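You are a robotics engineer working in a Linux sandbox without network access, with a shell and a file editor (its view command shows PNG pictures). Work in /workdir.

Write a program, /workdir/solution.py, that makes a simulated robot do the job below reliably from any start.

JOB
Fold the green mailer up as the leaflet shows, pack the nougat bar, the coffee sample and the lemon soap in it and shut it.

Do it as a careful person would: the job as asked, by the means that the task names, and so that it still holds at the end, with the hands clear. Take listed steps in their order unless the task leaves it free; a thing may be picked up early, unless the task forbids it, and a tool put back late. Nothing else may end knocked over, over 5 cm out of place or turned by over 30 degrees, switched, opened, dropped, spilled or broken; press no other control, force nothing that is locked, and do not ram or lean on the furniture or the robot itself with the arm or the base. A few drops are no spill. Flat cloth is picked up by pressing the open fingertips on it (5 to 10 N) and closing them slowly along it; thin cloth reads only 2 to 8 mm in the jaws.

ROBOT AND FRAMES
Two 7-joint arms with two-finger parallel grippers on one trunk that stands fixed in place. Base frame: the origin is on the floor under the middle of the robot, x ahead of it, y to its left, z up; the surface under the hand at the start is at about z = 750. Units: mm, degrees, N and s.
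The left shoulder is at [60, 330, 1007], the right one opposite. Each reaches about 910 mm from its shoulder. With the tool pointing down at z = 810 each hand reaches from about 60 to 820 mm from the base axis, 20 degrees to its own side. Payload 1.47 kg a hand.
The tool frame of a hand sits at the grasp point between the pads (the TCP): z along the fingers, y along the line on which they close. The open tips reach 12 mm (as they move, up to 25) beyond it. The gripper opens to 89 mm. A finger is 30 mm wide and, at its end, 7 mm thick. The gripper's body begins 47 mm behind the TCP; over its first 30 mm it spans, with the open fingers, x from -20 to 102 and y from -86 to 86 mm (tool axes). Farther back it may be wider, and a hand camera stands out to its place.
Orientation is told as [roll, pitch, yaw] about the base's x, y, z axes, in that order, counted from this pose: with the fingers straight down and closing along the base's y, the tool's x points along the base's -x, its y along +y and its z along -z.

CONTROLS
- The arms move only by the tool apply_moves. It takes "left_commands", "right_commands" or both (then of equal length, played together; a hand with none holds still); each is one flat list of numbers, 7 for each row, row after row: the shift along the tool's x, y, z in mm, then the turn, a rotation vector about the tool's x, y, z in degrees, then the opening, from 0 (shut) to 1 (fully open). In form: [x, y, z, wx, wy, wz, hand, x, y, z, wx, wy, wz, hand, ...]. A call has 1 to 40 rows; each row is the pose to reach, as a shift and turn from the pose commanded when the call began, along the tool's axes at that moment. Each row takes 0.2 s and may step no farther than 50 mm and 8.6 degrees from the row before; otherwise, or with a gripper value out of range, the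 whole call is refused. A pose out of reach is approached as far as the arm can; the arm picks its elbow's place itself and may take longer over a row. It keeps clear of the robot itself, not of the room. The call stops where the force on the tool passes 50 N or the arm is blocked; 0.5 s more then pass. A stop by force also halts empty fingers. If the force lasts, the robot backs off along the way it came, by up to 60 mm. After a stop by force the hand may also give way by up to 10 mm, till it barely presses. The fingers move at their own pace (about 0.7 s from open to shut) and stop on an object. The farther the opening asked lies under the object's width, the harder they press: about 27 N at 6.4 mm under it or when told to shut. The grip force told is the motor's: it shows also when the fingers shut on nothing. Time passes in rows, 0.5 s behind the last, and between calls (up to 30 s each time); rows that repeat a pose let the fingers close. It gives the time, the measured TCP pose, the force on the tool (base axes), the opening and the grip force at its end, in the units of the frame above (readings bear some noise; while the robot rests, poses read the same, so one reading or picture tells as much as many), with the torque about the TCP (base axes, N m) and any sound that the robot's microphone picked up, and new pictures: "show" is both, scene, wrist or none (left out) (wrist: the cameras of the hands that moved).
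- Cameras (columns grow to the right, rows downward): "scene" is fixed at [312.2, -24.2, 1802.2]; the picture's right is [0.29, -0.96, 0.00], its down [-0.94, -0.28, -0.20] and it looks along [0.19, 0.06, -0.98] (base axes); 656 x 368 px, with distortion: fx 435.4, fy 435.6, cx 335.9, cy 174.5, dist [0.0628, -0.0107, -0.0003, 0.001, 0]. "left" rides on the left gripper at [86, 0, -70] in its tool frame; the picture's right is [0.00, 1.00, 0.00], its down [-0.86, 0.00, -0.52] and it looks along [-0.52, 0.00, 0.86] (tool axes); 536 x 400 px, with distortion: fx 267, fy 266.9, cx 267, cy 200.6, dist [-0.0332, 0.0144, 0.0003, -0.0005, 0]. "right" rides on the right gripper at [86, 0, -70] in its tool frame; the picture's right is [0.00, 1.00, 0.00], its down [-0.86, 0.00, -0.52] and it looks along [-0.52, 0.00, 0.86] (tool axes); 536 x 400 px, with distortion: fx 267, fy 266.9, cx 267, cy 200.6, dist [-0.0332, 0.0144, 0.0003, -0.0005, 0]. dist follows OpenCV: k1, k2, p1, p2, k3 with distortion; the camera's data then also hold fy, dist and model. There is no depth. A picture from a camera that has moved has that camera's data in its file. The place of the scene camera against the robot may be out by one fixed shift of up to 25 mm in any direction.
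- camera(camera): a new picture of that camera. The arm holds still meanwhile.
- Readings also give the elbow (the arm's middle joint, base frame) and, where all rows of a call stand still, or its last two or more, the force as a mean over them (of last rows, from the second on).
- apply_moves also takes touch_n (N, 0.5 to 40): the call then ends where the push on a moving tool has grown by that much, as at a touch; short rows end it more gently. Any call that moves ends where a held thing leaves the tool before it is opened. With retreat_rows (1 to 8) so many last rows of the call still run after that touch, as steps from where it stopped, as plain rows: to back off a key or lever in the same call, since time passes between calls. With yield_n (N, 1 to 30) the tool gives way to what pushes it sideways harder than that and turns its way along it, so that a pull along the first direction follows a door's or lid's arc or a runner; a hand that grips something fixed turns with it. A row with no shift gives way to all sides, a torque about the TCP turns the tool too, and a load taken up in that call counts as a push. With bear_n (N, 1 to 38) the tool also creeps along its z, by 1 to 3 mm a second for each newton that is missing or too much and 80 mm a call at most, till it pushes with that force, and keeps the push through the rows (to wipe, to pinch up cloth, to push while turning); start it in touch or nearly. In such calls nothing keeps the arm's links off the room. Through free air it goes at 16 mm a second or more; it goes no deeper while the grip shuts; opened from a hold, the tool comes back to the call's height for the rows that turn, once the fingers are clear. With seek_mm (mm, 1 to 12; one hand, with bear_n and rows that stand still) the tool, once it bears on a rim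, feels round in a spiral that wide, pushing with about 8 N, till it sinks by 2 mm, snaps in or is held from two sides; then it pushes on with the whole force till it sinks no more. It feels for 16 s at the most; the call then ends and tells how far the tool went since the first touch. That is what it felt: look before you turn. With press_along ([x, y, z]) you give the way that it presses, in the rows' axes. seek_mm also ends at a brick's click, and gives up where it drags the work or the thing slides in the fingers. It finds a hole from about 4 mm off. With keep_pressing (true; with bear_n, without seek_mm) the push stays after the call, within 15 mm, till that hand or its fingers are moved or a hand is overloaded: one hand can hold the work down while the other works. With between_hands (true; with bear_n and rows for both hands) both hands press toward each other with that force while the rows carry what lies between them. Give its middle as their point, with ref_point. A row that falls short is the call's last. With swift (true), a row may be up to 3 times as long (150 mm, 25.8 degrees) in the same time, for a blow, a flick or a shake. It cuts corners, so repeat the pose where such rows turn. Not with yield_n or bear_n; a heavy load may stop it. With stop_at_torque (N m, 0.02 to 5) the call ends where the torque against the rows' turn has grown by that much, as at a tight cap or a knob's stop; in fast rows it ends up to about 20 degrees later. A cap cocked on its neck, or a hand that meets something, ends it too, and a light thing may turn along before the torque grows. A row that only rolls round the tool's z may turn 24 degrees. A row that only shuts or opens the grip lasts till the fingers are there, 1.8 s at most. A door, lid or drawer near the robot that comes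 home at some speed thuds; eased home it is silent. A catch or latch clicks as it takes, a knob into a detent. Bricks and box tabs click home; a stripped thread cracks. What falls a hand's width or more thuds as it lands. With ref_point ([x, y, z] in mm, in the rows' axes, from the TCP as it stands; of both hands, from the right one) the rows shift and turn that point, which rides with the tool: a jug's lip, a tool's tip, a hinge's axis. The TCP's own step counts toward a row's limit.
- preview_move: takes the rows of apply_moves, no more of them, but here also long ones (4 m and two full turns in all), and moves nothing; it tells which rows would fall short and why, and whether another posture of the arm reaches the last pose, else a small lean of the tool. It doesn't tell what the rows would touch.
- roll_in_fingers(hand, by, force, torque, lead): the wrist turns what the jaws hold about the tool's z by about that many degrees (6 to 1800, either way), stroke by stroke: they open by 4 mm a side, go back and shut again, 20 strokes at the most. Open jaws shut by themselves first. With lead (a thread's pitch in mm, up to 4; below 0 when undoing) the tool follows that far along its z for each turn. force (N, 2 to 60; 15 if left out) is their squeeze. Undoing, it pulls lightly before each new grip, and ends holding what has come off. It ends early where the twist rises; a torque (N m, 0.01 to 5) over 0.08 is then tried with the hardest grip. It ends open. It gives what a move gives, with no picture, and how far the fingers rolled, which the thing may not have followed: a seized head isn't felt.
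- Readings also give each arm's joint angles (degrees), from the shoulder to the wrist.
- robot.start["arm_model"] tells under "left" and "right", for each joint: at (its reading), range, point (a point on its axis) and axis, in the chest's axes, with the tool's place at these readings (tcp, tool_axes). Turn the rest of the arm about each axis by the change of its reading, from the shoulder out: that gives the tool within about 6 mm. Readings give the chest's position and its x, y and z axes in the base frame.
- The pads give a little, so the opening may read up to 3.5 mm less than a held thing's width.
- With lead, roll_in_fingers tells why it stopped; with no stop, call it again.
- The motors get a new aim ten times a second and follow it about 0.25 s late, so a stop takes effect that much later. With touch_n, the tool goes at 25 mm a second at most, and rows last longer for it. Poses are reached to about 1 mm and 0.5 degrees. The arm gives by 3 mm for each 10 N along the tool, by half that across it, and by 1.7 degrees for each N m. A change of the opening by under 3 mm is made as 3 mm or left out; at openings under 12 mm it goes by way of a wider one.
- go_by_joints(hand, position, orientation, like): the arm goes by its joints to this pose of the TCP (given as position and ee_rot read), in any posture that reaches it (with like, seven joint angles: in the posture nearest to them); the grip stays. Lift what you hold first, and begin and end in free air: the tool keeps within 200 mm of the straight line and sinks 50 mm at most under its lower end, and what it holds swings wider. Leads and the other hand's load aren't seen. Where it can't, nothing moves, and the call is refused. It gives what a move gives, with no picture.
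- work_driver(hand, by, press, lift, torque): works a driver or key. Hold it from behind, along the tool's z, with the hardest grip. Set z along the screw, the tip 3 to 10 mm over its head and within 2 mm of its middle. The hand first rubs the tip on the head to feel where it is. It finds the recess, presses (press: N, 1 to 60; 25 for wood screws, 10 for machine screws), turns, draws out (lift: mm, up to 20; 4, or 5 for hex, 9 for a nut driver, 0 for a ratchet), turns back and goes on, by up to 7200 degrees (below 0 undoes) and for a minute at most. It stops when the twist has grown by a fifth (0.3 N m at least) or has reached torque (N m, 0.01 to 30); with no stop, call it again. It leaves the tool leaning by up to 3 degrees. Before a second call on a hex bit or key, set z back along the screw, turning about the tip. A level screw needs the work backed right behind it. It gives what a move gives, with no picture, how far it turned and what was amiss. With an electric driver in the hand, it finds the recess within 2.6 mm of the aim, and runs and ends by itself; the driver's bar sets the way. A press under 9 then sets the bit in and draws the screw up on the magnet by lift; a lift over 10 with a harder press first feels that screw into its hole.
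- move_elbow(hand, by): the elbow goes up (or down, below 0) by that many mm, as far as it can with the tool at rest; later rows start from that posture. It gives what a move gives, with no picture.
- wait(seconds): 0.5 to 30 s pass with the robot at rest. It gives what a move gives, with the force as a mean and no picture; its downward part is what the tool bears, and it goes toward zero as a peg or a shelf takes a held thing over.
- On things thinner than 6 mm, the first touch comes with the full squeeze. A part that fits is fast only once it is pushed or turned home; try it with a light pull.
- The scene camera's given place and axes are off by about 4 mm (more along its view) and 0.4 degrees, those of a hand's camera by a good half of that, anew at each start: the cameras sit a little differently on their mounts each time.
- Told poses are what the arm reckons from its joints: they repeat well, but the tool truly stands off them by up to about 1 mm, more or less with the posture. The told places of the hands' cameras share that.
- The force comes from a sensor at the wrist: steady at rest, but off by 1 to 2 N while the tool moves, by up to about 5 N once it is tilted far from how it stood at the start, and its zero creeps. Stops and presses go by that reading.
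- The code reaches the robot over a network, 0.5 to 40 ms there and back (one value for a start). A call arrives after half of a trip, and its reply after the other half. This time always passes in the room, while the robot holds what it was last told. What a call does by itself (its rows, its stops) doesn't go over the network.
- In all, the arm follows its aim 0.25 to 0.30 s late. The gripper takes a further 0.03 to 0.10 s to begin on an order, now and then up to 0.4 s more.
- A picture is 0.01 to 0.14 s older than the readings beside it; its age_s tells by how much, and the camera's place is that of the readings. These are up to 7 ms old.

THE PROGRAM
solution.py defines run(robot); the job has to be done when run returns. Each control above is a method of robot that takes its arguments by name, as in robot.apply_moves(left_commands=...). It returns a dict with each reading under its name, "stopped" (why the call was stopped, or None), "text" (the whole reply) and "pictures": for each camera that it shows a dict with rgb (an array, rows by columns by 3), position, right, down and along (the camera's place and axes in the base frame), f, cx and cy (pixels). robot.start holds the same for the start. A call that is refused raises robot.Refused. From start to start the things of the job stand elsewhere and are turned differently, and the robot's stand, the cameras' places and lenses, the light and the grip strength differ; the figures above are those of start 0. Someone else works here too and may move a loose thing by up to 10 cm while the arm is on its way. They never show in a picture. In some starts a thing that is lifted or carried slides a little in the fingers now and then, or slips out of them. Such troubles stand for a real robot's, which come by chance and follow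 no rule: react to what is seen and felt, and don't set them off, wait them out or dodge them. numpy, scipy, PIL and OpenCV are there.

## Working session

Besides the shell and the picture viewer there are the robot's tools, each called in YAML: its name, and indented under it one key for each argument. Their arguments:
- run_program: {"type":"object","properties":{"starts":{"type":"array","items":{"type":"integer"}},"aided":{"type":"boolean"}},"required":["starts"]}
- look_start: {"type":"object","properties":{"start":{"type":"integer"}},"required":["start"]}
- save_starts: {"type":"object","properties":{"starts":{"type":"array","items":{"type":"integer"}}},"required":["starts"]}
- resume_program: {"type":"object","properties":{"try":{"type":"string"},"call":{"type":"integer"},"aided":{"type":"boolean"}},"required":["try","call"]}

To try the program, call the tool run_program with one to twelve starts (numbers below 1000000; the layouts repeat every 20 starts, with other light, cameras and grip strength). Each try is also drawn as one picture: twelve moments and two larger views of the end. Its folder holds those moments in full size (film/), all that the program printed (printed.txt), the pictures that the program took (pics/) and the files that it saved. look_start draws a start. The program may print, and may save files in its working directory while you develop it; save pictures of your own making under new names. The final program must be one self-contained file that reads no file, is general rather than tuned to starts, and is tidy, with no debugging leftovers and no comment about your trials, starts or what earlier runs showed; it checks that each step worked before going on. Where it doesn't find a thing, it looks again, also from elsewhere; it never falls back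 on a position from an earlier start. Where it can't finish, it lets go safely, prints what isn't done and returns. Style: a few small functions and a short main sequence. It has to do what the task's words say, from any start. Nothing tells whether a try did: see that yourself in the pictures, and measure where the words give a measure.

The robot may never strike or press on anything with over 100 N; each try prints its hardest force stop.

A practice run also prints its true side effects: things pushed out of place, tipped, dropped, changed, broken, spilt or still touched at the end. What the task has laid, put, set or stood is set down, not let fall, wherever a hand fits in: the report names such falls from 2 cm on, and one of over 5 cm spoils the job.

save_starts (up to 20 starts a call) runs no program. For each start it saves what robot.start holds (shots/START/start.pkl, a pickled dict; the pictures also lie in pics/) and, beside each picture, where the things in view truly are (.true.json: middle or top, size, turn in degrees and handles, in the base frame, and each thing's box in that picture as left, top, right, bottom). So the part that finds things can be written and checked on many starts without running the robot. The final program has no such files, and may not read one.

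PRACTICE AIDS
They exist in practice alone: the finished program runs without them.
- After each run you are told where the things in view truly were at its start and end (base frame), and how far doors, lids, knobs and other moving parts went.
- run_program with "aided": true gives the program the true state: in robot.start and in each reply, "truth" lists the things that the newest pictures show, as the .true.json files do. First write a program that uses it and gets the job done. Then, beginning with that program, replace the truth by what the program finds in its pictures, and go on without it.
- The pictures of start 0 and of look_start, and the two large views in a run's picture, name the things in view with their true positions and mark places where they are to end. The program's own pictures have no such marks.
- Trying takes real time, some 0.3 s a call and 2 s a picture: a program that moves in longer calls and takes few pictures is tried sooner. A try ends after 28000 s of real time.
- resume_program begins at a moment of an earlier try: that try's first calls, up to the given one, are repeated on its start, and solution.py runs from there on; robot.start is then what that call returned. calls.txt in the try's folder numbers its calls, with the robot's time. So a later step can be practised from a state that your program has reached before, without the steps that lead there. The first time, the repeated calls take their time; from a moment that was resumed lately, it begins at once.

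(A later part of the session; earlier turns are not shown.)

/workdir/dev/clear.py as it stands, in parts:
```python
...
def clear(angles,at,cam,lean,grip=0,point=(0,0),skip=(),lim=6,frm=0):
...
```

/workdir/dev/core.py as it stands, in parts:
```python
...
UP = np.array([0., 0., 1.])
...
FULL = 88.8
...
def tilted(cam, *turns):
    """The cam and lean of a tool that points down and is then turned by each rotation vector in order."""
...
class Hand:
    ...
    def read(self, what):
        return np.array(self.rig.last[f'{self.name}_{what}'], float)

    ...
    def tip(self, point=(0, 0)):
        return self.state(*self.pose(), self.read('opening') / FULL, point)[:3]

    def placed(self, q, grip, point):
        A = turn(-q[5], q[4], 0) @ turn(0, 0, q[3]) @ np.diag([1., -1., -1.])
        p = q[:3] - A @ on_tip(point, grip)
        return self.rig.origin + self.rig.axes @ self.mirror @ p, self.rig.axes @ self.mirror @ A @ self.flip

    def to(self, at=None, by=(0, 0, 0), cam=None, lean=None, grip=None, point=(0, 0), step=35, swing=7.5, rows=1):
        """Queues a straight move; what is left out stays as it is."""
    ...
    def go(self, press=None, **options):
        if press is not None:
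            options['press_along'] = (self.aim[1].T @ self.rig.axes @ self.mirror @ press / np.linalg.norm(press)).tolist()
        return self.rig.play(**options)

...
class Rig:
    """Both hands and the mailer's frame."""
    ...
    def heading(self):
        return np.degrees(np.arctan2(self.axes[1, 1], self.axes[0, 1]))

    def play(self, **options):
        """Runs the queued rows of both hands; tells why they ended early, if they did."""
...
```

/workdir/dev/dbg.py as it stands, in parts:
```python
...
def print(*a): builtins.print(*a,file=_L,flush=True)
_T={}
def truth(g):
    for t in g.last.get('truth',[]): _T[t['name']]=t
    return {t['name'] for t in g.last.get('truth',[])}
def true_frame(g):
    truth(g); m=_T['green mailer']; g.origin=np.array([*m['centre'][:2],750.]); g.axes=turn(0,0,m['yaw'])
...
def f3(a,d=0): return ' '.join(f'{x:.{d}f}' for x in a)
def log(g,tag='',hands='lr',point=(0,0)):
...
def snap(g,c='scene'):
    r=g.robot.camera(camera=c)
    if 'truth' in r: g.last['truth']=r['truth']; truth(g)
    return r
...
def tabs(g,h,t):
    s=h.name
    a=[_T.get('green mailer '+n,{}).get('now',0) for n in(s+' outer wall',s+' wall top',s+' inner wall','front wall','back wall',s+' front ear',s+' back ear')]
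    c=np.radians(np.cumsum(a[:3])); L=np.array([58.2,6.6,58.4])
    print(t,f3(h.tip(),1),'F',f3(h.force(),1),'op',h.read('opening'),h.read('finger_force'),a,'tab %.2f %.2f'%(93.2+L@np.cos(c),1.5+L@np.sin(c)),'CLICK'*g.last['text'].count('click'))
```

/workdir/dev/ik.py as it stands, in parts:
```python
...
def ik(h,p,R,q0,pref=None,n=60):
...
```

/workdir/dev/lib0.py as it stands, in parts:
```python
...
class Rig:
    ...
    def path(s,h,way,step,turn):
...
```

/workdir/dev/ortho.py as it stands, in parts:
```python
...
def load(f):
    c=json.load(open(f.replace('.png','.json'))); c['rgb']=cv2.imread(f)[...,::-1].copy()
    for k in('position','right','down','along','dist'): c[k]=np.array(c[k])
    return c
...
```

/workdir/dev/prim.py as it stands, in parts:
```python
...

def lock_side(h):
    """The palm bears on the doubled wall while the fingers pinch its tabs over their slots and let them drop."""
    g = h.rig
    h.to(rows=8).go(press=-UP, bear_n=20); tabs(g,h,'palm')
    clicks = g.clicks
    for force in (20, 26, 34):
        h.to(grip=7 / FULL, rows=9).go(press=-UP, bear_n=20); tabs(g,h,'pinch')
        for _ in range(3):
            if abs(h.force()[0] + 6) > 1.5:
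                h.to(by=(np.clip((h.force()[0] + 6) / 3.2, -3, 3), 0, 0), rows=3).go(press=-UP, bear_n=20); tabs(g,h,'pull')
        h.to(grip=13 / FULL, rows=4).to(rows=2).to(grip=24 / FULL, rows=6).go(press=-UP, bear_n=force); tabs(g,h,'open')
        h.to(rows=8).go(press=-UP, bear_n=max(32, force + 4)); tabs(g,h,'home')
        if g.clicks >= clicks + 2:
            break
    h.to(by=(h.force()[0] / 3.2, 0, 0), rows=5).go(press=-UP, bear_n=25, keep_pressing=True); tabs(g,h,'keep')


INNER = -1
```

resume_program:
  try: "041_start19"
  call: 66
  aided: true

```text
start 19: the program ran to its end; ended at 313 s after 49 calls; force stops 0; side effects: none; picture: runs/045_start19/film.png
truly, at the start (base frame, mm): green mailer middle [435.0, 9.0, 751.0], turned -84.0 degrees; nougat bar middle [524.0, 352.0, 767.0], turned 99.0 degrees; green mailer inside top [439.0, 10.0, 753.0], turned -84.0 degrees; coffee sample middle [514.0, -423.0, 767.0], turned 5.0 degrees; lemon soap middle [499.0, -332.0, 767.0], turned 14.0 degrees; green mailer left outer wall middle [421.0, 131.0, 751.0], turned to -0.0 degrees (shut 90.0, open 0.0); green mailer left back ear middle [508.0, 134.0, 751.0], turned to 0.0 degrees (shut 90.0, open 0.0); green mailer left wall top middle [418.0, 163.0, 751.0], turned to 0.0 degrees (shut 90.0, open 0.0); green mailer left inner wall middle [414.0, 195.0, 751.0], turned to 0.0 degrees (shut 90.0, open 0.0); green mailer back wall middle [522.0, 19.0, 751.0], turned to -0.0 degrees (shut 90.0, open 0.0); green mailer left front ear middle [336.0, 115.0, 751.0], turned to -0.0 degrees (shut 90.0, open 0.0); green mailer front wall middle [348.0, 0.0, 751.0], turned to 0.0 degrees (shut 90.0, open 0.0); green mailer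 left lid wing middle [598.0, 131.0, 751.0], turned to 0.0 degrees (shut 90.0, open 0.0); green mailer lid middle [608.0, 28.0, 751.0], turned to -0.0 degrees (shut 90.0, open 0.0); green mailer right inner wall middle [455.0, -176.0, 751.0], turned to 0.0 degrees (shut 90.0, open 0.0); green mailer right outer wall middle [448.0, -112.0, 751.0], turned to -0.0 degrees (shut 90.0, open 0.0)
truly, at the end (base frame, mm): green mailer middle [426.0, -3.0, 751.0], turned -84.0 degrees; nougat bar middle [524.0, 352.0, 767.0], turned 99.0 degrees; green mailer inside top [430.0, -3.0, 753.0], turned -84.0 degrees; coffee sample middle [514.0, -423.0, 767.0], turned 5.0 degrees; lemon soap middle [499.0, -332.0, 767.0], turned 14.0 degrees; green mailer right wall top middle [436.0, -93.0, 809.0], turned to 90.7 degrees (shut 90.0, open 0.0); green mailer left wall top middle [416.0, 87.0, 811.0], turned to 71.8 degrees (shut 90.0, open 0.0); green mailer right front ear middle [402.0, -96.0, 780.0], turned to 89.5 degrees (shut 90.0, open 0.0); green mailer left front ear middle [383.0, 83.0, 780.0], turned to 89.5 degrees (shut 90.0, open 0.0); green mailer right outer wall middle [436.0, -96.0, 781.0], turned to 89.5 degrees (shut 90.0, open 0.0); green mailer left outer wall middle [416.0, 90.0, 781.0], turned to 89.4 degrees (shut 90.0, open 0.0); green mailer right inner wall middle [435.0, -89.0, 781.0], turned to 88.6 degrees (shut 90.0, open 0.0); green mailer left inner wall middle [417.0, 81.0, 783.0], turned to 101.9 degrees (shut 90.0, open 0.0); green mailer right lid wing middle [527.0, -96.0, 860.0], turned to 0.2 degrees (shut 90.0, open 0.0); green mailer left lid wing middle [505.0, 110.0, 860.0], turned to 0.3 degrees (shut 90.0, open 0.0); green mailer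 right back ear middle [469.0, -89.0, 780.0], turned to 89.5 degrees (shut 90.0, open 0.0)
truly, parts that move: green mailer left outer wall turns from 90 (shut) to 0 (open) degrees: -0 at the start, -0 to 90.4 on the way, 89.4 at the end; green mailer left back ear turns from 90 (shut) to 0 (open) degrees: 0 at the start, -39.8 to 162.1 on the way, 89.5 at the end; green mailer left wall top turns from 90 (shut) to 0 (open) degrees: 0 at the start, -0.1 to 99 on the way, 71.8 at the end; green mailer left inner wall turns from 90 (shut) to 0 (open) degrees: 0 at the start, 0 to 103.6 on the way, 101.9 at the end; green mailer back wall turns from 90 (shut) to 0 (open) degrees: -0 at the start, -0 to 88.7 on the way, 88.7 at the end; green mailer left front ear turns from 90 (shut) to 0 (open) degrees: -0 at the start, -42.8 to 160.1 on the way, 89.5 at the end; green mailer front wall turns from 90 (shut) to 0 (open) degrees: 0 at the start, 0 to 88.9 on the way, 88.4 at the end; green mailer left lid wing turns from 90 (shut) to 0 (open) degrees: 0 at the start, 0 to 0.3 on the way, 0.3 at the end
```

```bash
cd /workdir; dev/L 220; tail -8 $(ls -d runs/* | tail -1)/calls.txt | cut -c1-150
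```

```text
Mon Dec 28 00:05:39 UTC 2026
/workdir/runs/045_start19
palm 90.1 17.3 16.1 F -1.2 -1.9 19.3 op 24.4 0.4 [90.1, 70.4, 101.0, 83.4, 82.8, 0, 89.6] tab 78.24 4.14 
pinch 89.6 17.1 15.8 F -1.5 -2.4 20.3 op 11.2 9.9 [90.3, 69.0, 109.0, 83.3, 83.0, 0, 89.8] tab 84.99 3.66 
pull 90.1 17.2 15.8 F -5.4 -0.7 18.5 op 10.4 8.9 [89.8, 69.4, 109.3, 83.3, 83.0, 0, 89.5] tab 85.70 3.66 
open 90.8 17.0 16.0 F -4.3 0.0 18.9 op 24.8 0.0 [89.8, 69.5, 109.2, 83.3, 83.0, 0, 89.5] tab 85.70 3.65 
home 90.1 16.6 15.1 F 0.4 -4.1 31.8 op 24.8 0.0 [89.9, 69.4, 109.3, 83.3, 83.0, 0, 89.6] tab 85.70 3.65 
pinch 90.7 17.1 15.7 F -4.8 -0.2 19.5 op 9.7 11.3 [89.9, 71.2, 108.9, 83.3, 83.1, 0, 89.5] tab 87.06 3.44 
open 90.0 17.2 14.0 F -2.9 -1.2 26.0 op 22.8 0.0 [89.6, 87.2, 93.3, 88.2, 87.9, 0, 89.5] tab 87.12 1.67 CLICKCLICK
home 89.7 17.1 13.5 F -2.1 -2.4 32.1 op 22.8 0.1 [89.6, 91.3, 89.2, 88.2, 88.0, 0, 89.5] tab 87.11 1.20 
keep 89.7 17.3 13.7 F -1.8 -3.1 26.2 op 22.8 0.0 [89.8, 91.3, 89.1, 88.2, 88.0, 0, 89.5] tab 87.01 1.17 
ear     222s |l 53.1 -31.9 21.4 F 1.0 0.7 0.2 | bw=88 fw=89 lbe=-40 lfe=160 l=-30? rbe=90 riw=89 row=90 rwt=92 
off     225s |l 179.9 -16.8 35.1 F 0.1 -0.1 0.1 | bw=88 fw=89 lbe=-40? lfe=81 l=-30? rbe=90 riw=89 row=90 rwt=92 
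ear     235s |l 52.9 38.0 21.3 F 0.4 -1.0 -0.3 | bw=88 fw=89 lbe=162 lfe=81 l=-30? rbe=90 riw=89 row=90 rwt=92 
off     238s |l 179.9 19.1 34.9 F 0.3 0.2 0.0 | bw=88 fw=89 lbe=82 lfe=77 l=-30? rbe=90 riw=89 row=90 rwt=92 
edge    249s |l 216.8 26.6 0.5 F 3.5 1.2 0.2 | bw=88 fw=89 lbe=82? lfe=77 l=-30? rbe=90 riw=89 row=90 rwt=92 
second  253s |l 215.5 -23.4 1.4 F 6.3 0.5 0.4 | bw=89 fw=89 lbe=82? lfe=77 liw=3 low=4 lwt=3 l=-30? rbe=90 riw=89 row=90 rwt=92 
buckle  254s |l 212.4 -23.5 10.2 F 8.2 -0.3 1.5 | bw=89 fw=89 lbe=82? lfe=77 liw=9 low=2 lwt=9 l=-30? rbe=90 riw=89 row=90 rwt=92 
fold88  258s |l 158.3 0.5 52.1 F 1.7 0.1 0.8 | bw=89 fw=89 lbe=82 lfe=77 liw=22 low=4 lwt=60 l=-30? rbe=90 riw=89 row=90 rwt=92 
off     261s |l 229.2 -0.3 69.8 F 0.2 0.2 -0.2 | bw=89 fw=89 lbe=82? lfe=77? liw=9 lwt=28 l=-30 rbe=90 riw=89 row=90 rwt=92 
0,62    267s |l 174.5 15.7 41.3 F 1.5 0.5 -0.5 | bw=89 fw=89 lbe=82 lfe=77 liw=12 low=10 lwt=40 l=-30? rbe=90 riw=89 row=90 rwt=92 BOX 0 0 3 y0 t1 
45,80   270s |l 110.6 15.6 85.2 F 2.0 -0.2 1.3 | bw=89 fw=89? lbe=87 lfe=87 liw=14 low=64 lwt=46 l=-30? rbe=90 riw=89 row=90 rwt=92 
86,95   274s |l 49.6 15.2 67.1 F 1.7 0.1 1.8 | bw=89 fw=89? lbe=90 lfe=90 liw=19 low=90 lwt=76 l=-30? rbe=90 riw=89 row=90 rwt=92 
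90,158  277s |l 67.1 15.9 29.7 F -1.6 0.0 3.6 | bw=89 fw=88 lbe=90 lfe=90 liw=60 low=90 lwt=99 l=-30? rbe=90 riw=89 row=90 rwt=92 
near    278s |l 83.7 16.1 28.7 F -7.3 1.1 8.0 | bw=89 fw=88 lbe=90 lfe=90 liw=60 low=90 lwt=99 l=-30? rbe=90 riw=89 row=90 rwt=92 
palm 81.6 16.1 21.1 F -9.0 0.2 15.3 op 26.5 5.7 [89.6, 98.8, 60.4, 88.2, 88.6, 89.5, 89.5] tab 65.96 4.29 
pinch 83.5 16.3 20.9 F -5.5 -1.2 19.5 op 22.4 23.9 [88.9, 87.4, 77.4, 88.3, 88.6, 89.4, 89.4] tab 71.34 4.06 
open 84.5 15.3 15.0 F -4.7 0.8 19.7 op 26.0 7.1 [89.7, 83.6, 81.6, 88.3, 88.6, 89.5, 89.5] tab 71.74 4.09 
home 84.6 15.2 14.9 F -2.8 -3.1 31.5 op 26.0 6.4 [89.4, 84.4, 80.9, 88.3, 88.6, 89.5, 89.5] tab 71.84 4.08 
pinch 86.5 15.5 15.0 F -5.3 -1.0 21.3 op 16.8 20.1 [89.2, 73.6, 98.5, 88.3, 88.6, 89.5, 89.5] tab 78.87 3.92 
open 87.2 15.3 15.1 F -2.5 -3.1 26.9 op 23.9 0.1 [89.2, 74.1, 98.5, 88.3, 88.6, 89.5, 89.5] tab 79.36 3.79 
home 87.2 15.4 14.7 F -2.3 -4.1 31.6 op 23.9 0.0 [89.2, 74.8, 97.3, 88.3, 88.7, 89.5, 89.5] tab 78.83 3.79 
pinch 87.7 15.6 15.4 F -5.2 1.7 19.3 op 14.4 20.2 [89.5, 71.0, 103.6, 88.4, 88.7, 89.5, 89.5] tab 81.48 3.81 
open 88.2 15.7 15.0 F -1.3 -3.3 33.9 op 24.8 0.1 [89.4, 72.0, 102.5, 88.4, 88.7, 89.5, 89.5] tab 81.35 3.73 
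home 88.2 15.6 14.7 F -0.8 -3.6 38.4 op 24.8 0.1 [89.4, 72.5, 101.7, 88.4, 88.7, 89.5, 89.5] tab 81.03 3.71 
keep 88.5 16.2 15.4 F -1.8 -0.1 26.7 op 24.8 0.0 [89.4, 72.4, 101.5, 88.4, 88.7, 89.5, 89.5] tab 80.73 3.76 
done    311s |l 152.0 -45.1 154.6 F 0.3 0.7 -0.1 |r 151.2 -45.4 153.3 F -1.1 -0.2 -0.4 | bw=89? fw=88? lbe=90 lfe=90 liw=102 low=89 lwt=72 l=-30? rbe=90 riw=89 row=90 rwt=91 
done    311s |l 152.0 -45.1 154.6 F 0.3 0.7 -0.1 |r 151.2 -45.4 153.3 F -1.1 -0.2 -0.4 | bw=89? fw=88? lbe=90? lfe=90 liw=102 low=89 lwt=72 l=-30? rbe=90 rfe=90 riw=89 row=90 rwt=91 
108 304.5 s apply_moves
109 306.6 s apply_moves
110 308.2 s apply_moves
111 311.0 s apply_moves
112 311.0 s camera
113 311.0 s camera
114 311.0 s camera
115 312.6 s apply_moves
```

```bash
cd /workdir; grep -n " 27[3-9]\.\| 28[0-2]\." runs/045_start19/calls.txt
python3 - <<'E'
s=open('dev/prim.py').read()
i=s.index("def lock_side(h)")
s=s[:i]+'''def lock_side(h):
    """The fingers pinch the tabs over their slots, then let them drop while the palm bears on the doubled wall."""
    g = h.rig
    clicks = g.clicks
    h.to(grip=0, rows=3).to(rows=4).go(); tabs(g,h,'pinch0')
    h.to(grip=16 / FULL, rows=2).to((91, 16, 22), rows=2).go(); tabs(g,h,'loose')
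    for force in (20, 26, 34):
        h.to(rows=8).go(press=-UP, bear_n=18); tabs(g,h,'palm')
        h.to(rows=4).to(grip=0, rows=3).to(rows=4).go(press=-UP, bear_n=7); tabs(g,h,'pinch')
        for _ in range(3):
            if abs(h.force()[0] + 5) > 1.5:
                h.to(by=(np.clip((h.force()[0] + 5) / 3.2, -3, 3), 0, 0), rows=3).go(press=-UP, bear_n=7); tabs(g,h,'pull')
        h.to(rows=5).go(press=-UP, bear_n=force); tabs(g,h,'load')
        h.to(grip=13 / FULL).to(rows=4).to(grip=20 / FULL, rows=4).go(press=-UP, bear_n=force); tabs(g,h,'open')
        h.to(rows=8).go(press=-UP, bear_n=max(32, force + 4)); tabs(g,h,'home')
        if g.clicks >= clicks + 2:
            break
    h.to(by=(h.force()[0] / 3.2, 0, 0), rows=5).go(press=-UP, bear_n=25, keep_pressing=True); tabs(g,h,'keep')


INNER = -1
'''
open('dev/prim.py','w').write(s)
E
cat > dev/e9.py <<'E'
def main(robot):
    g=Rig(robot); L,R=g.hands
    truth(g); true_frame(g); L.grip=24/FULL; R.grip=24/FULL
    lock_side(L); true_frame(g)
    for h in g.hands: h.to(by=(0,0,10),grip=.35,step=4).to(by=(0,-10,70)).to((150,-40,160))
    g.play(); log(g,'done'); snap(g,'left'); snap(g,'right'); snap(g); log(g,'done')
    L.to(rows=1).go()
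E
dev/B prim e9
```

```text
97:97 274.1 s apply_moves
98:98 277.0 s apply_moves
99:99 278.5 s apply_moves
100:100 280.7 s apply_moves
```

resume_program:
  try: "045_start19"
  call: 99
  aided: true

```text
start 19: the program ran to its end; ended at 316 s after 21 calls; force stops 0; side effects: none; picture: runs/046_start19/film.png
truly, at the start (base frame, mm): green mailer middle [435.0, 9.0, 751.0], turned -84.0 degrees; nougat bar middle [524.0, 352.0, 767.0], turned 99.0 degrees; green mailer inside top [439.0, 10.0, 753.0], turned -84.0 degrees; coffee sample middle [514.0, -423.0, 767.0], turned 5.0 degrees; lemon soap middle [499.0, -332.0, 767.0], turned 14.0 degrees; green mailer left outer wall middle [421.0, 131.0, 751.0], turned to -0.0 degrees (shut 90.0, open 0.0); green mailer left back ear middle [508.0, 134.0, 751.0], turned to 0.0 degrees (shut 90.0, open 0.0); green mailer left wall top middle [418.0, 163.0, 751.0], turned to 0.0 degrees (shut 90.0, open 0.0); green mailer left inner wall middle [414.0, 195.0, 751.0], turned to 0.0 degrees (shut 90.0, open 0.0); green mailer back wall middle [522.0, 19.0, 751.0], turned to -0.0 degrees (shut 90.0, open 0.0); green mailer left front ear middle [336.0, 115.0, 751.0], turned to -0.0 degrees (shut 90.0, open 0.0); green mailer front wall middle [348.0, 0.0, 751.0], turned to 0.0 degrees (shut 90.0, open 0.0); green mailer left lid wing middle [598.0, 131.0, 751.0], turned to 0.0 degrees (shut 90.0, open 0.0); green mailer lid middle [608.0, 28.0, 751.0], turned to -0.0 degrees (shut 90.0, open 0.0); green mailer right inner wall middle [455.0, -176.0, 751.0], turned to 0.0 degrees (shut 90.0, open 0.0); green mailer right outer wall middle [448.0, -112.0, 751.0], turned to -0.0 degrees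 (shut 90.0, open 0.0)
truly, at the end (base frame, mm): green mailer middle [426.0, -3.0, 751.0], turned -83.0 degrees; nougat bar middle [524.0, 352.0, 767.0], turned 99.0 degrees; green mailer inside top [430.0, -2.0, 753.0], turned -83.0 degrees; coffee sample middle [514.0, -423.0, 767.0], turned 5.0 degrees; lemon soap middle [499.0, -332.0, 767.0], turned 14.0 degrees; green mailer right wall top middle [436.0, -92.0, 809.0], turned to 91.4 degrees (shut 90.0, open 0.0); green mailer left wall top middle [415.0, 87.0, 809.0], turned to 93.1 degrees (shut 90.0, open 0.0); green mailer right front ear middle [403.0, -96.0, 780.0], turned to 89.5 degrees (shut 90.0, open 0.0); green mailer left front ear middle [382.0, 83.0, 780.0], turned to 89.5 degrees (shut 90.0, open 0.0); green mailer right outer wall middle [436.0, -96.0, 781.0], turned to 89.5 degrees (shut 90.0, open 0.0); green mailer right inner wall middle [436.0, -88.0, 781.0], turned to 87.9 degrees (shut 90.0, open 0.0); green mailer right lid wing middle [527.0, -95.0, 860.0], turned to 0.2 degrees (shut 90.0, open 0.0); green mailer left outer wall middle [415.0, 90.0, 781.0], turned to 89.5 degrees (shut 90.0, open 0.0); green mailer left inner wall middle [416.0, 83.0, 781.0], turned to 86.2 degrees (shut 90.0, open 0.0); green mailer left lid wing middle [503.0, 110.0, 860.0], turned to 0.3 degrees (shut 90.0, open 0.0); green mailer right back ear middle [469.0, -88.0, 780.0], turned to 89.5 degrees (shut 90.0, open 0.0)
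truly, parts that move: green mailer left outer wall turns from 90 (shut) to 0 (open) degrees: -0 at the start, -0 to 90.4 on the way, 89.5 at the end; green mailer left back ear turns from 90 (shut) to 0 (open) degrees: 0 at the start, -39.8 to 162.1 on the way, 89.5 at the end; green mailer left wall top turns from 90 (shut) to 0 (open) degrees: 0 at the start, -0.1 to 99 on the way, 93.1 at the end; green mailer left inner wall turns from 90 (shut) to 0 (open) degrees: 0 at the start, 0 to 108.2 on the way, 86.2 at the end; green mailer back wall turns from 90 (shut) to 0 (open) degrees: -0 at the start, -0 to 89.1 on the way, 89.1 at the end; green mailer left front ear turns from 90 (shut) to 0 (open) degrees: -0 at the start, -42.8 to 160.1 on the way, 89.5 at the end; green mailer front wall turns from 90 (shut) to 0 (open) degrees: 0 at the start, 0 to 89.2 on the way, 89.2 at the end; green mailer left lid wing turns from 90 (shut) to 0 (open) degrees: 0 at the start, 0 to 0.3 on the way, 0.3 at the end
```

```bash
cd /workdir; dev/L 220; tail -3 $(ls -d runs/* | tail -1)/calls.txt | cut -c1-150
```

```text
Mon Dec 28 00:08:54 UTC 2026
/workdir/runs/046_start19
pinch0 85.6 15.1 29.4 F -5.7 -0.8 9.4 op 21.1 23.7 [88.9, 90.7, 72.6, 88.2, 88.6, 89.4, 89.4] tab 69.86 4.13 
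loose 86.1 15.2 29.5 F -8.8 -1.0 23.6 op 20.0 11.5 [88.8, 86.6, 78.4, 88.2, 88.6, 89.4, 89.4] tab 71.55 4.14 
palm 86.3 15.2 29.5 F -9.3 -0.4 18.5 op 19.6 11.3 [88.8, 86.1, 79.1, 88.2, 88.6, 89.4, 89.4] tab 71.75 4.14 
pinch 88.4 15.3 29.8 F -7.5 0.7 6.6 op 16.4 19.7 [89.1, 76.4, 93.8, 88.3, 88.6, 89.5, 89.5] tab 76.88 3.96 
pull 88.5 15.3 29.8 F -6.1 0.7 9.3 op 16.0 19.2 [89.1, 76.1, 94.4, 88.3, 88.6, 89.5, 89.5] tab 77.19 3.94 
load 88.6 15.3 29.7 F -5.2 -0.6 19.6 op 16.0 18.6 [89.1, 75.7, 95.1, 88.3, 88.6, 89.5, 89.5] tab 77.50 3.93 
open 89.6 14.9 16.0 F -5.1 -1.7 17.9 op 21.1 4.5 [89.4, 74.5, 96.5, 88.3, 88.6, 89.5, 89.5] tab 77.73 3.94 
home 89.6 14.8 15.6 F -2.7 -3.2 31.7 op 20.9 4.0 [89.2, 75.1, 96.1, 88.3, 88.6, 89.5, 89.5] tab 77.92 3.90 
palm 89.6 14.9 15.6 F -4.6 -0.8 18.8 op 21.1 4.3 [89.2, 74.9, 96.4, 88.3, 88.6, 89.5, 89.5] tab 78.03 3.90 
pinch 92.1 14.1 16.5 F -2.0 -3.8 10.5 op 9.2 26.5 [89.9, 72.0, 108.2, 88.3, 88.7, 89.6, 89.6] tab 87.13 3.35 
pull 92.3 14.0 16.3 F -2.9 -6.1 9.7 op 9.2 26.1 [89.9, 74.1, 106.1, 88.4, 88.7, 89.6, 89.6] tab 87.06 3.12 
pull 92.4 13.7 16.2 F -4.5 -4.0 10.3 op 9.7 26.5 [89.8, 76.3, 104.0, 88.4, 88.7, 89.5, 89.5] tab 87.10 2.89 
load 92.3 13.9 15.5 F -1.3 -11.0 24.6 op 9.7 26.6 [89.8, 82.0, 98.4, 88.8, 88.9, 89.5, 89.5] tab 87.07 2.24 CLICKCLICK
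open 92.6 13.5 13.6 F -4.6 -3.5 27.4 op 18.3 0.1 [89.5, 91.1, 88.2, 89.1, 89.1, 89.5, 89.5] tab 85.89 1.24 
home 92.6 13.5 13.1 F -3.9 -3.9 31.9 op 18.3 0.0 [89.5, 93.1, 86.2, 89.2, 89.1, 89.5, 89.5] tab 85.89 1.01 
keep 92.7 13.8 13.5 F -3.1 -4.0 26.2 op 18.3 0.1 [89.5, 93.1, 86.2, 89.2, 89.1, 89.5, 89.5] tab 85.89 1.01 
done    314s |l 151.6 -44.1 156.0 F 0.1 0.5 0.0 |r 151.4 -44.7 152.3 F -1.4 -0.1 -0.2 | bw=89? fw=89? lbe=90 lfe=90 liw=86 low=90 lwt=93 rbe=90 riw=88 row=90 rwt=91 BOX 2 -0 1 y0 t0 
done    314s |l 151.6 -44.1 156.0 F 0.1 0.5 0.0 |r 151.4 -44.7 152.3 F -1.4 -0.1 -0.2 | bw=89? fw=89? lbe=90? lfe=90 liw=86 low=90 lwt=93 rbe=90 rfe=90 riw=88 row=90 rwt=91 BOX 2 -0 1 y0 t0 
118 314.4 s camera
119 314.4 s camera
120 316.0 s apply_moves
```

```bash
cd /workdir; python3 - <<'E'
s=open('dev/prim.py').read()
i=s.index("def lock_side(h)")
s=s[:i]+'''def lock_side(h):
    """The fingers pinch the tabs over their slots, then let them drop while the palm bears on the doubled wall."""
    g = h.rig
    clicks = g.clicks
    for force in (22, 22, 28, 28, 34, 34):
        h.to(grip=26 / FULL, rows=2).to(rows=7).go(press=-UP, bear_n=18); tabs(g,h,'palm')
        h.to(rows=4).to(grip=0, rows=3).to(rows=4).go(press=-UP, bear_n=7); tabs(g,h,'pinch')
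        h.to(by=(np.clip((h.force()[0] + 4) / 3.2, -3, 3), 0, 0), rows=4).go(press=-UP, bear_n=7); tabs(g,h,'pull')
        if h.read('opening') < 11:
            h.to(rows=4).to(grip=13 / FULL).to(rows=4).to(grip=20 / FULL, rows=3).go(press=-UP, bear_n=force); tabs(g,h,'open')
            h.to(rows=6).go(press=-UP, bear_n=max(32, force + 4)); tabs(g,h,'home')
        if g.clicks >= clicks + 2:
            break
    h.to(by=(h.force()[0] / 3.2, 0, 0), rows=5).go(press=-UP, bear_n=25, keep_pressing=True); tabs(g,h,'keep')


INNER = -1
'''
open('dev/prim.py','w').write(s)
E
ls runs/046_start19/pics | tail; python3 -c "
import cv2,glob,numpy as np
f=sorted(glob.glob('runs/046_start19/pics/*.png'))[-3:]; print(f)
im=[cv2.imread(x) for x in f]; im=[cv2.resize(i,(int(i.shape[1]*400/i.shape[0]),400)) for i in im]
cv2.imwrite('v/a.png',np.hstack(im))"
```

```text
157_left.json
157_left.png
158_right.json
158_right.png
159_scene.json
159_scene.png
['runs/046_start19/pics/157_left.png', 'runs/046_start19/pics/158_right.png', 'runs/046_start19/pics/159_scene.png']
```

View /workdir/v/a.png

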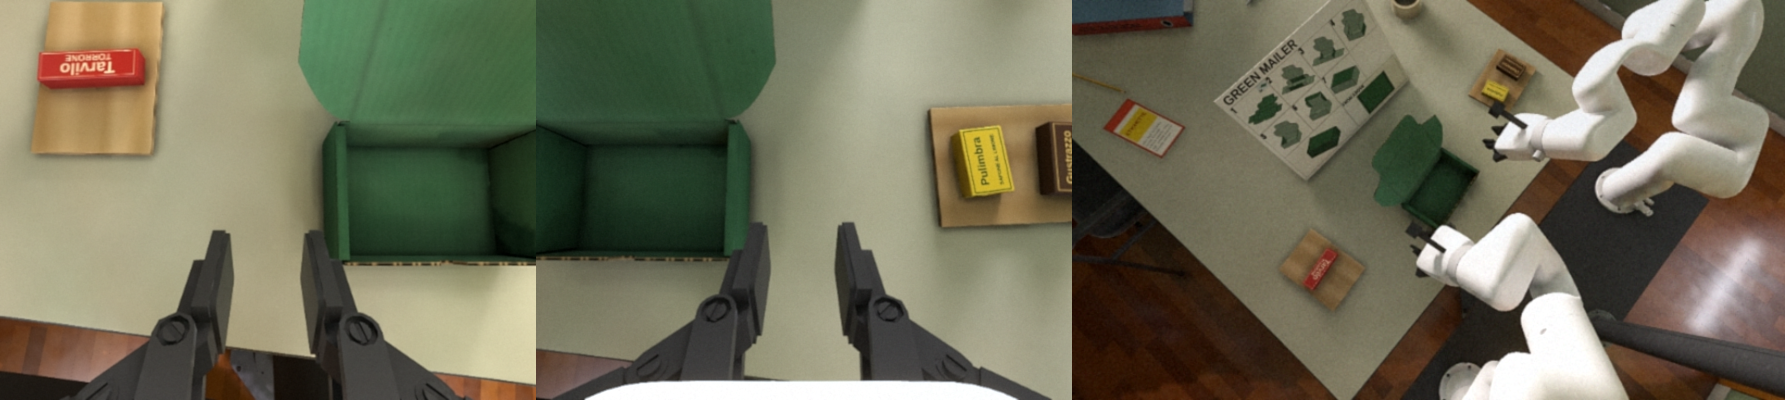

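```bash
cd /workdir
cat dev/mock.py dev/clear.py; python3 -c "
import json
for t in json.load(open('shots/19/pics/000_scene.true.json'))[:40] if isinstance(json.load(open('shots/19/pics/000_scene.true.json')),list) else json.load(open('shots/19/pics/000_scene.true.json'))['things']:
    if 'wall' not in t['name'] and 'ear' not in t['name']: print(t)
" 2>&1 | cut -c1-330
```

```text
"""python3 dev/mock.py [start]: dry run of solution.py: hand-hand gap, table and reach warnings"""
import sys,pickle,os,json,glob
sys.path.insert(0,'/workdir/dev')
import numpy as np
from scipy.spatial.transform import Rotation as Rot
import ik
os.chdir('/tmp'); S={}; exec(open('/workdir/solution.py').read(),S)
D=np.diag([-1.,1,-1])
class Mock:
    Refused=Exception
    def __init__(s,n):
        s.start=pickle.load(open(f'/workdir/shots/{n}/start.pkl','rb')); s.r=dict(s.start); s.n=0
        T={}
        for f in glob.glob(f'/workdir/shots/{n}/pics/*.true.json'):
            t=json.load(open(f))
            for x in (t if isinstance(t,list) else t['things']): T[x['name']]=x
        s.r['truth']=s.start['truth']=list(T.values()); s.r['text']=''; s.r['stopped']=None
        s.P={h:[np.array(s.r[h+'_position']),Rot.from_euler('xyz',s.r[h+'_ee_rot'],degrees=True).as_matrix()@D,1.] for h in('left','right')}
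        s.q={h:s.r[h+'_joint angles'] for h in s.P}
    def apply_moves(s,**k):
        C={h:np.reshape(k[h+'_commands'],(-1,7)) for h in s.P if h+'_commands' in k}; P0={h:list(s.P[h]) for h in C}; s.n+=1
        W={'gap':99,'table':99,'reach':0}
        for h in C:
            d=np.diff(np.vstack([np.zeros(7),C[h]]),axis=0); Q=Rot.from_rotvec(np.vstack([np.zeros(3),C[h][:,3:6]]),degrees=True)
            if np.linalg.norm(d[:,:3],axis=1).max()>50 or np.degrees((Q[:-1].inv()*Q[1:]).magnitude()).max()>8.6: print('REFUSED',s.n)
        n=len(C[list(C)[0]])
        for i in range(n):
            for h in C:
                p,R,_=P0[h]; c=C[h][i]; s.P[h]=[p+R@c[:3],R@Rot.from_rotvec(c[3:6],degrees=True).as_matrix(),c[6]]
                if i%2==0 or i==n-1:
                    s.q[h],e,_=ik.ik(h,*s.P[h][:2],s.q[h],n=15); W['reach']=max(W['reach'],e)
                    c=S['cloud'](*s.P[h]); far=(c-s.P[h][0])@s.P[h][1][:,2]<-15; W['table']=min(W['table'],c[far,2].min()-750)
            if i%2==0 or i==n-1: W['gap']=min(W['gap'],S['gap'](s.P['left'],s.P['right']))
        for h in C:
            s.r[h+'_position']=s.P[h][0].tolist(); s.r[h+'_ee_rot']=Rot.from_matrix(s.P[h][1]@D).as_euler('xyz',degrees=True).tolist(); s.r[h+'_opening']=s.P[h][2]*88.8
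        if W['gap']<15 or W['table']<6 or W['reach']>2:
            f=sys._getframe(1)
            while f.f_code.co_name in('play','go','_play2'): f=f.f_back
            print(s.n,f.f_code.co_name,open('/workdir/solution.py').read().split('\n')[f.f_lineno-1].strip()[:70],{k:round(v) for k,v in W.items()})
        s.r['stopped']='stopped in row 1: changed by as much' if 'touch_n' in k else None
        for h in C: s.r[h+'_ft_force']=(-k['bear_n']*(P0[h][1]@k.get('press_along',[0,0,1]))).tolist() if 'bear_n' in k else [0,0,0]
        return dict(s.r)
    def camera(s,camera): return {'pictures':s.start['pictures']}
    def wait(s,seconds): return dict(s.r)
for n in sys.argv[1:] or [19]:
    m=Mock(n); S['run'](m); print('start',n,'calls',m.n)
"""clearance of a gripper pose against the folded mailer (right hand frame)"""
import sys
for f in('core','geo','model'): exec(open(f'/workdir/dev/{f}.py').read())
def polydist(P,poly):
    poly=np.array(poly,float); a=poly; b=np.roll(poly,-1,0); d=b-a
    t=np.clip(((P[:,None]-a)*d).sum(2)/np.maximum((d*d).sum(1),1e-9),0,1)
    D=np.linalg.norm(P[:,None]-a-t[...,None]*d,axis=2).min(1)
    y=P[:,1:2]; c=((a[:,1]>y)!=(b[:,1]>y))&(P[:,:1]<a[:,0]+(y-a[:,1])*d[:,0]/np.where(d[:,1]==0,1,d[:,1]))
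    return np.where(c.sum(1)%2==1,0,D)
def pts(at,cam,lean,grip,point=(0,0)):
    A=turn(-lean[1],lean[0],0)@turn(0,0,cam)@np.diag([1.,-1,-1]); p=np.array(at,float)-A@on_tip(point,grip)
    G=gripper_points(grip*88.8); return p+G@A.T,tip_length(grip)-G[:,2]
def clear(angles,at,cam,lean,grip=0,point=(0,0),skip=(),lim=6,frm=0):
    P,s=pts(at,cam,lean,grip,point); out=[]
    if P[s>15,2].min()<lim: out.append(f'table {P[s>15,2].min():.0f}')
    for n,(R,t) in folded(angles).items():
        if any(k in n for k in skip): m=s>40
        else: m=s>=frm
        Q=(P[m]-t)@R; d=np.hypot(polydist(Q[:,:2],PANELS[n][3]),Q[:,2])-1.5
        if d.min()<lim:
            ins=(polydist(Q[:,:2],PANELS[n][3])==0)&(abs(Q[:,2])<60); z=Q[ins,2]
            pen=min(z.max(),-z.min()) if len(z) and z.max()>0>z.min() else 0
            out.append(f'{n} {d.min():.0f}'+(f' pen{pen:.0f}' if pen else '')+f' @{s[m][d.argmin()]:.0f}')
    return '; '.join(out)
{'name': 'green mailer', 'centre': [435.0, 9.0, 751.0], 'size': [186.0, 118.0, 3.0], 'yaw': -84.0, 'tilt': 0, 'foot_top_z': [750.0, 753.0], 'box': [321, 143, 367, 215]}
{'name': 'nougat bar', 'centre': [524.0, 352.0, 767.0], 'size': [105.0, 32.0, 18.0], 'yaw': 99.0, 'tilt': 0, 'foot_top_z': [758.0, 776.0], 'box': [211, 228, 245, 267]}
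{'name': 'green mailer inside', 'top': [439.0, 10.0, 753.0], 'size': [142.0, 91.0], 'yaw': -84.0}
{'name': 'coffee sample', 'centre': [514.0, -423.0, 767.0], 'size': [75.0, 48.0, 18.0], 'yaw': 5.0, 'tilt': 0, 'foot_top_z': [758.0, 776.0], 'box': [390, 49, 413, 74]}
{'name': 'lemon soap', 'centre': [499.0, -332.0, 767.0], 'size': [68.0, 44.0, 18.0], 'yaw': 14.0, 'tilt': 0, 'foot_top_z': [758.0, 776.0], 'box': [376, 73, 402, 96]}
{'name': 'green mailer left lid wing', 'centre': [598.0, 131.0, 751.0], 'handles': [[608.0, 152.0, 751.0]], 'moves': 'turns', 'axis': [0.99, 0.11, 0.0], 'pivot': [598.0, 110.0, 751.0], 'now': 0.0, 'shut_open': [90.0, 0.0], 'box': [252, 159, 273, 179]}
{'name': 'green mailer lid', 'centre': [608.0, 28.0, 751.0], 'moves': 'turns', 'axis': [0.11, -0.99, 0.0], 'pivot': [551.0, 22.0, 751.0], 'now': -0.0, 'shut_open': [90.0, 0.0], 'box': [255, 117, 318, 170]}
```

```bash
cd /workdir; cat > dev/lid.py <<'E'


def on_lid(u, along, off=0, back=30):
    """A place along the lid from its hinge and off its inner face, while the lid leans so far behind upright."""
    c, s = np.cos(np.radians(back)), np.sin(np.radians(back))
    return u, 59 + along * s - off * c, 59.5 + along * c + off * s


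def hold_wall(h):
    h.to((90, -5, 110), grip=.45, **tilted(90, (38, 0, 0))).to((90, -5, 36), step=15).to(grip=0, rows=4).to(rows=3).go()
    h.to(rows=4).go(press=-UP, bear_n=12, keep_pressing=True); log(h.rig,'holdwall')


def leave_wall(h):
    h.to(grip=.4, rows=3).to(by=(0, -5, 60), step=15).to((170, -20, 140)).go()


def bend_wing(h):
    g = h.rig
    front, rear = (-15, 1), (-15, -1)
    h.to(on_lid(190, 70, 10), grip=0, point=front, **tilted(0, (0, 55, 0), (-30, 0, 0)))
    h.to(on_lid(165, 52, -28), point=front).to(on_lid(120, 52, -28), point=front, step=15).go(); look(g,'behind',h,front)
    for u, off in ((120, -10), (120, 3), (118, 16), (112, 28), (102, 35), (88, 35)):
        h.to(on_lid(u, 52, off), point=front, step=6).go(); look(g,f'{u},{off}',h,front)
    h.to(on_lid(86, 62, 34), grip=46 / FULL, point=front, rows=4).go(); look(g,'open',h,front)
    h.to(on_lid(48, 62, 28), point=front, step=7).go(); look(g,'in',h,front)
    h.to(on_lid(48, 62, -4.7), grip=19 / FULL, point=rear, rows=6).to(rows=2).go(); look(g,'squeeze',h,front)
    h.to(on_lid(55, 62, -8), grip=46 / FULL, point=rear, rows=4).to(on_lid(110, 70, -12), point=rear, step=12)
    h.to(on_lid(180, 90, 0), point=rear).go(); look(g,'off',h,front)


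def bend_tuck(h):
    g = h.rig
    def pose(bend, radius):
        back = 25 + bend / 8
        t = np.radians(bend)
        return dict(at=on_lid(0, 115.6 + radius * np.cos(t), radius * np.sin(t), back), **tilted(0, (bend - back, 0, 0)))
    h.to(on_lid(150, 200, 20, 25), grip=1, **tilted(0, (-25, 0, 0))).to(**pose(0, 75)).to(**pose(0, 14), step=20)
    h.to(grip=7 / FULL, rows=6).to(rows=2).go(); look(g,'pinch',h)
    for bend in range(16, 129, 16):
        h.to(**pose(bend, 14), swing=6)
        if bend % 32 == 0: h.go(); look(g,f'bend{bend}',h)
    for bend in (112, 96, 80, 64):
        h.to(**pose(bend, 14))
    h.to(grip=.4, rows=3).to(**pose(64, 90), step=20).go(); look(g,'off',h)
E
cat >> dev/dbg.py <<'E'
def look(g,tag,h,point=(0,0)):
    s=truth(g); w='green mailer '+h.name+' lid wing'
    if not {'green mailer lid',w}<=s: snap(g); s|=truth(g)
    if not {'green mailer lid',w}<=s: snap(g,'left' if h.name=='right' else 'right'); s|=truth(g)
    m=_T['green mailer']; c=g.axes.T@(np.array(m['centre'])-g.origin); y=(m['yaw']+90-g.heading()+180)%360-180
    o=' '.join(''.join(w[0] for w in k[13:].split())+f'={t["now"]:.0f}'+('' if k in s else '?') for k,t in sorted(_T.items()) if 'now' in t and ('lid' in k or 'tuck' in k or 'front wall' in k or 'back wall' in k))
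    print(tag,f'{g.last["clock"]:.0f}s',f3(h.tip(point)),'F',f3(h.force(),1),'op',h.read('opening'),o,'BOX',f3(c),f'y{y:.0f} t{m["tilt"]}',' '.join(l for l in g.last['text'].split('\n') if 'heard' in l))
E
cat > dev/e10.py <<'E'
def main(robot):
    g=Rig(robot); L,R=g.hands
    truth(g); true_frame(g)
    hold_wall(L); true_frame(g); bend_wing(R)
    R.to((170,-20,160),**tilted(90,(38,0,0))).go()
    true_frame(g); hold_wall(R); leave_wall(L); true_frame(g)
    bend_wing(L); bend_tuck(L)
    L.to((200,0,200),cam=90,lean=(0,-20)).go(); leave_wall(R); snap(g,'left'); snap(g,'right'); snap(g); log(g,'done')
    L.to(rows=1).go()
E
dev/B prim lid e10; sed -i "s/^for n in sys.argv/S['look']=lambda *a:0\nfor n in sys.argv/" dev/mock.py; python3 dev/mock.py 19
```

```text
30 bend_tuck h.to(grip=7 / FULL, rows=6).to(rows=2).go(); look(g,'pinch',h) {'gap': 77, 'table': 99, 'reach': 25}
31 bend_tuck if bend % 32 == 0: h.go(); look(g,f'bend{bend}',h) {'gap': 99, 'table': 99, 'reach': 112}
32 bend_tuck if bend % 32 == 0: h.go(); look(g,f'bend{bend}',h) {'gap': 55, 'table': 99, 'reach': 206}
33 bend_tuck if bend % 32 == 0: h.go(); look(g,f'bend{bend}',h) {'gap': 15, 'table': 99, 'reach': 311}
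34 bend_tuck if bend % 32 == 0: h.go(); look(g,f'bend{bend}',h) {'gap': 1, 'table': 95, 'reach': 411}
35 bend_tuck h.to(grip=.4, rows=3).to(**pose(64, 90), step=20).go(); look(g,'off',h {'gap': 2, 'table': 99, 'reach': 387}
36 main L.to((200,0,200),cam=90,lean=(0,-20)).go(); leave_wall(R); snap(g,'lef {'gap': 99, 'table': 99, 'reach': 334}
38 main L.to(rows=1).go() {'gap': 99, 'table': 99, 'reach': 334}
start 19 calls 38
```

```bash
cd /workdir; cat dev/ik.py; cat > v/t1.py <<'E'
import sys,pickle; sys.path.insert(0,'/workdir/dev'); import ik
exec(open('/workdir/dev/clear.py').read()); exec(open('/workdir/dev/lid.py').read())
class Rb: start=pickle.load(open('/workdir/shots/19/start.pkl','rb'))
g=Rig(Rb); g.origin=np.array([420.,0,750]); h=g.left
def solve(q,at,cam,lean,grip,point=(0,0)):
    p,R=h.placed(np.r_[at,cam,lean],grip,point); return ik.ik(h.name,p,R,q,n=60)
for skew,u0 in((0,30),(20,10),(35,-10),(45,-20)):
    q=Rb.start['left_joint angles']
    for cam in range(270,-1,-15): q,e,_=solve(q,(200,0,250),cam,(0,0),1)
    print('skew',skew,np.round(q))
    for bend in range(0,129,8):
        back=25+bend/8; t=np.radians(bend)
        P=tilted(0,(0,skew,0),(bend-back,0,0)); at=on_lid(u0,115.6+13*np.cos(t),13*np.sin(t),back)
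        q,e,_=solve(q,at,P['cam'],P['lean'],.08,(15,0))
        A={'front':90,'back':90,'ear':90,'front ear':90,'back ear':90,'outer':90,'top':90,'inner':90,'wing':85,'lid':-back,'tuck':bend}
        if bend%32==0: print(bend,round(e),np.round(q),clear(A,at,P['cam'],P['lean'],.08,(15,0),skip=('tuck',),lim=10))
E
python3 v/t1.py
```

```text
import pickle,numpy as np
from scipy.spatial.transform import Rotation as Rot
from scipy.optimize import least_squares
AM=pickle.load(open('/workdir/shots/0/start.pkl','rb'))['arm_model']
def rodr(a,t):
    K=np.array([[0,-a[2],a[1]],[a[2],0,-a[0]],[-a[1],a[0],0]]); return np.eye(3)+np.sin(t)*K+(1-np.cos(t))*K@K
def fk(h,q):
    m=AM[h]; R=np.eye(3); t=np.zeros(3); pts=[]; ax=[]
    for a,p,q0,qi in zip(m['axis'],m['point'],m['at'],q):
        a=np.array(a)/np.linalg.norm(a); p=np.array(p); pts.append(R@p+t); ax.append(R@a)
        Q=rodr(a,np.radians(qi-q0)); t=t+R@(p-Q@p); R=R@Q
    z=np.array([0,0,1007.])
    return R@m['tcp']+t+z,R@np.array(m['tool_axes']).T,np.array(pts)+z,np.array(ax)
def ik(h,p,R,q0,pref=None,n=60):
    q=np.array(q0,float); lo,hi=np.array(AM[h]['range']).T
    for i in range(n):
        P,Q,pts,ax=fk(h,q)
        e=np.r_[(p-P)/300,Rot.from_matrix(R@Q.T).as_rotvec()]
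        if np.linalg.norm(e)<1e-4: break
        J=np.vstack([np.cross(ax,P-pts).T/300,ax.T]); w=np.ones(7)
        for _ in range(3):
            Jw=J*w; d=w*(Jw.T@np.linalg.solve(Jw@Jw.T+1e-4*np.eye(6),e*min(1,.3/np.linalg.norm(e))))
            bad=((q+np.degrees(d)<lo)|(q+np.degrees(d)>hi))&(w>0)
            if not bad.any(): break
            w[bad]=0
        q=np.clip(q+np.degrees(d),lo,hi)
    return q,np.linalg.norm(e)*300,pts
def follow(h,p,R,q):
    P,Q,_,_=fk(h,q); rv=Rot.from_matrix(R@Q.T).as_rotvec(); n=int(max(np.linalg.norm(p-P)/40,np.linalg.norm(rv)/.15))+1
    for k in range(1,n+1): q,e,pts=ik(h,P+(p-P)*k/n,Rot.from_rotvec(rv*k/n).as_matrix()@Q,q)
    return q,e,pts
skew 0 [-17. -22.  32. 128.  12.  72.  99.]
0 0 [  7.  52.  44.  52. -17. 105. 133.] tuck 8 @45
32 0 [ -7.  25.  49.  97. -23.  65. 139.] tuck 8 @45
64 0 [ -5.   8.  45. 123. -47.  35. 163.] tuck 8 @45
96 98 [ 61.   5. -23. 125. -61.  27. 172.] tuck 8 @45
128 227 [ 61.   6. -23. 121. -73.  29. 172.] lid 5 @4; tuck 8 @45
skew 20 [-17. -22.  32. 128.  12.  72.  99.]
0 0 [ -5.  41.  42.  75.   4.  82. 125.] tuck 6 @45
32 0 [-13.  17.  47. 109.   5.  46. 117.] tuck 6 @45
64 0 [ -8.   4.  42. 134. -13.   6. 130.] tuck 6 @45
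96 95 [-12.  -6.  41. 138. -60.  -0. 168.] tuck 6 @45
128 0 [-111.  -48.  157.  136.   32.  -80.  106.] lid 5 @4; tuck 6 @45; right wing 7 pen42 @87
skew 35 [-17. -22.  32. 128.  12.  72.  99.]
0 0 [ -9.  35.  39.  88.  22.  70. 115.] tuck 3 @45
32 0 [-15.  15.  46. 115.  30.  39.  96.] tuck 3 @45
64 0 [-23.  10.  65. 130.  65.   2.  53.] tuck 3 @45
96 0 [-28.  59.  82. 142.  29. -61.  39.] tuck 3 @45; right wing 4 @87
128 0 [-15.  73.  59. 137. -11. -85.  35.] lid 5 @4; tuck 3 @45; right wing 0 pen53 @87
skew 45 [-17. -22.  32. 128.  12.  72.  99.]
0 0 [-11.  32.  38.  95.  35.  64. 106.] tuck 2 pen20 @45
32 0 [-16.  16.  46. 117.  48.  38.  80.] tuck 2 pen20 @45
64 0 [-22.  11.  60. 127.  91.  14.  25.] tuck 2 pen20 @45
96 0 [-11.  10.  46. 133. 154.  28. -56.] tuck 2 pen20 @45; right wing 1 pen40 @87
128 0 [ -7.  21.  38. 142. 163.  64. -94.] lid 4 @4; tuck 2 pen20 @45; right wing -1 pen51 @87
```

```bash
cd /workdir; python3 - <<'E'
s=open('v/t1.py').read()
s=s.replace("((0,30),(20,10),(35,-10),(45,-20))","((0,20),(15,10))").replace("back=25+bend/8","back=25+bend*.38").replace("bend%32==0","bend%16==0 and bend>60")
open('v/t1.py','w').write(s)
s=open('dev/lid.py').read()
s=s.replace("back = 25 + bend / 8","back = 25 + .38 * bend").replace("on_lid(0, 115.6 +","on_lid(20, 115.6 +")
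open('dev/lid.py','w').write(s)
E
python3 v/t1.py; dev/B prim lid e10; python3 dev/mock.py 19
```

```text
skew 0 [-17. -22.  32. 128.  12.  72.  99.]
64 0 [ -4.  24.  45. 104. -34.  51. 147.] tuck 8 @45
80 0 [ -1.  20.  41. 112. -45.  40. 158.] tuck 8 @45
96 0 [ 36.  16.   0. 119. -51.  25. 169.] tuck 8 @45
112 0 [ 95.  32. -63. 127. -29.   3. 164.] tuck 8 @45
128 0 [104.  51. -72. 130. -26. -10. 175.] lid 5 @4; tuck 8 @45
skew 15 [-17. -22.  32. 128.  12.  72.  99.]
64 0 [ -8.  18.  43. 114. -13.  33. 129.] tuck 7 @45
80 0 [ -3.  16.  36. 122. -25.  18. 139.] tuck 7 @45
96 0 [ 15.  15.  15. 125. -56.   6. 167.] tuck 7 @45
112 0 [ 85.  31. -62. 130. -47. -19. 174.] tuck 7 @45
128 0 [ 97.  53. -72. 134. -28. -35. 174.] lid 5 @4; tuck 7 @45; right wing 6 @87
start 19 calls 38
```

```bash
cd /workdir; sed -i 's/on_lid(20, 115.6 +/on_lid(35, 115.6 +/; s/tilted(0, (bend - back/tilted(180, (bend - back/; s/grip=1, \*\*tilted(0, (-25, 0, 0)))/grip=1, **tilted(180, (-25, 0, 0)))/; s/h.to(on_lid(150, 200, 20, 25), grip=1/h.to(on_lid(170, 200, 20, 25), grip=1/' dev/lid.py; dev/B prim lid e10; python3 dev/mock.py 19
```

```text
start 19 calls 39
```

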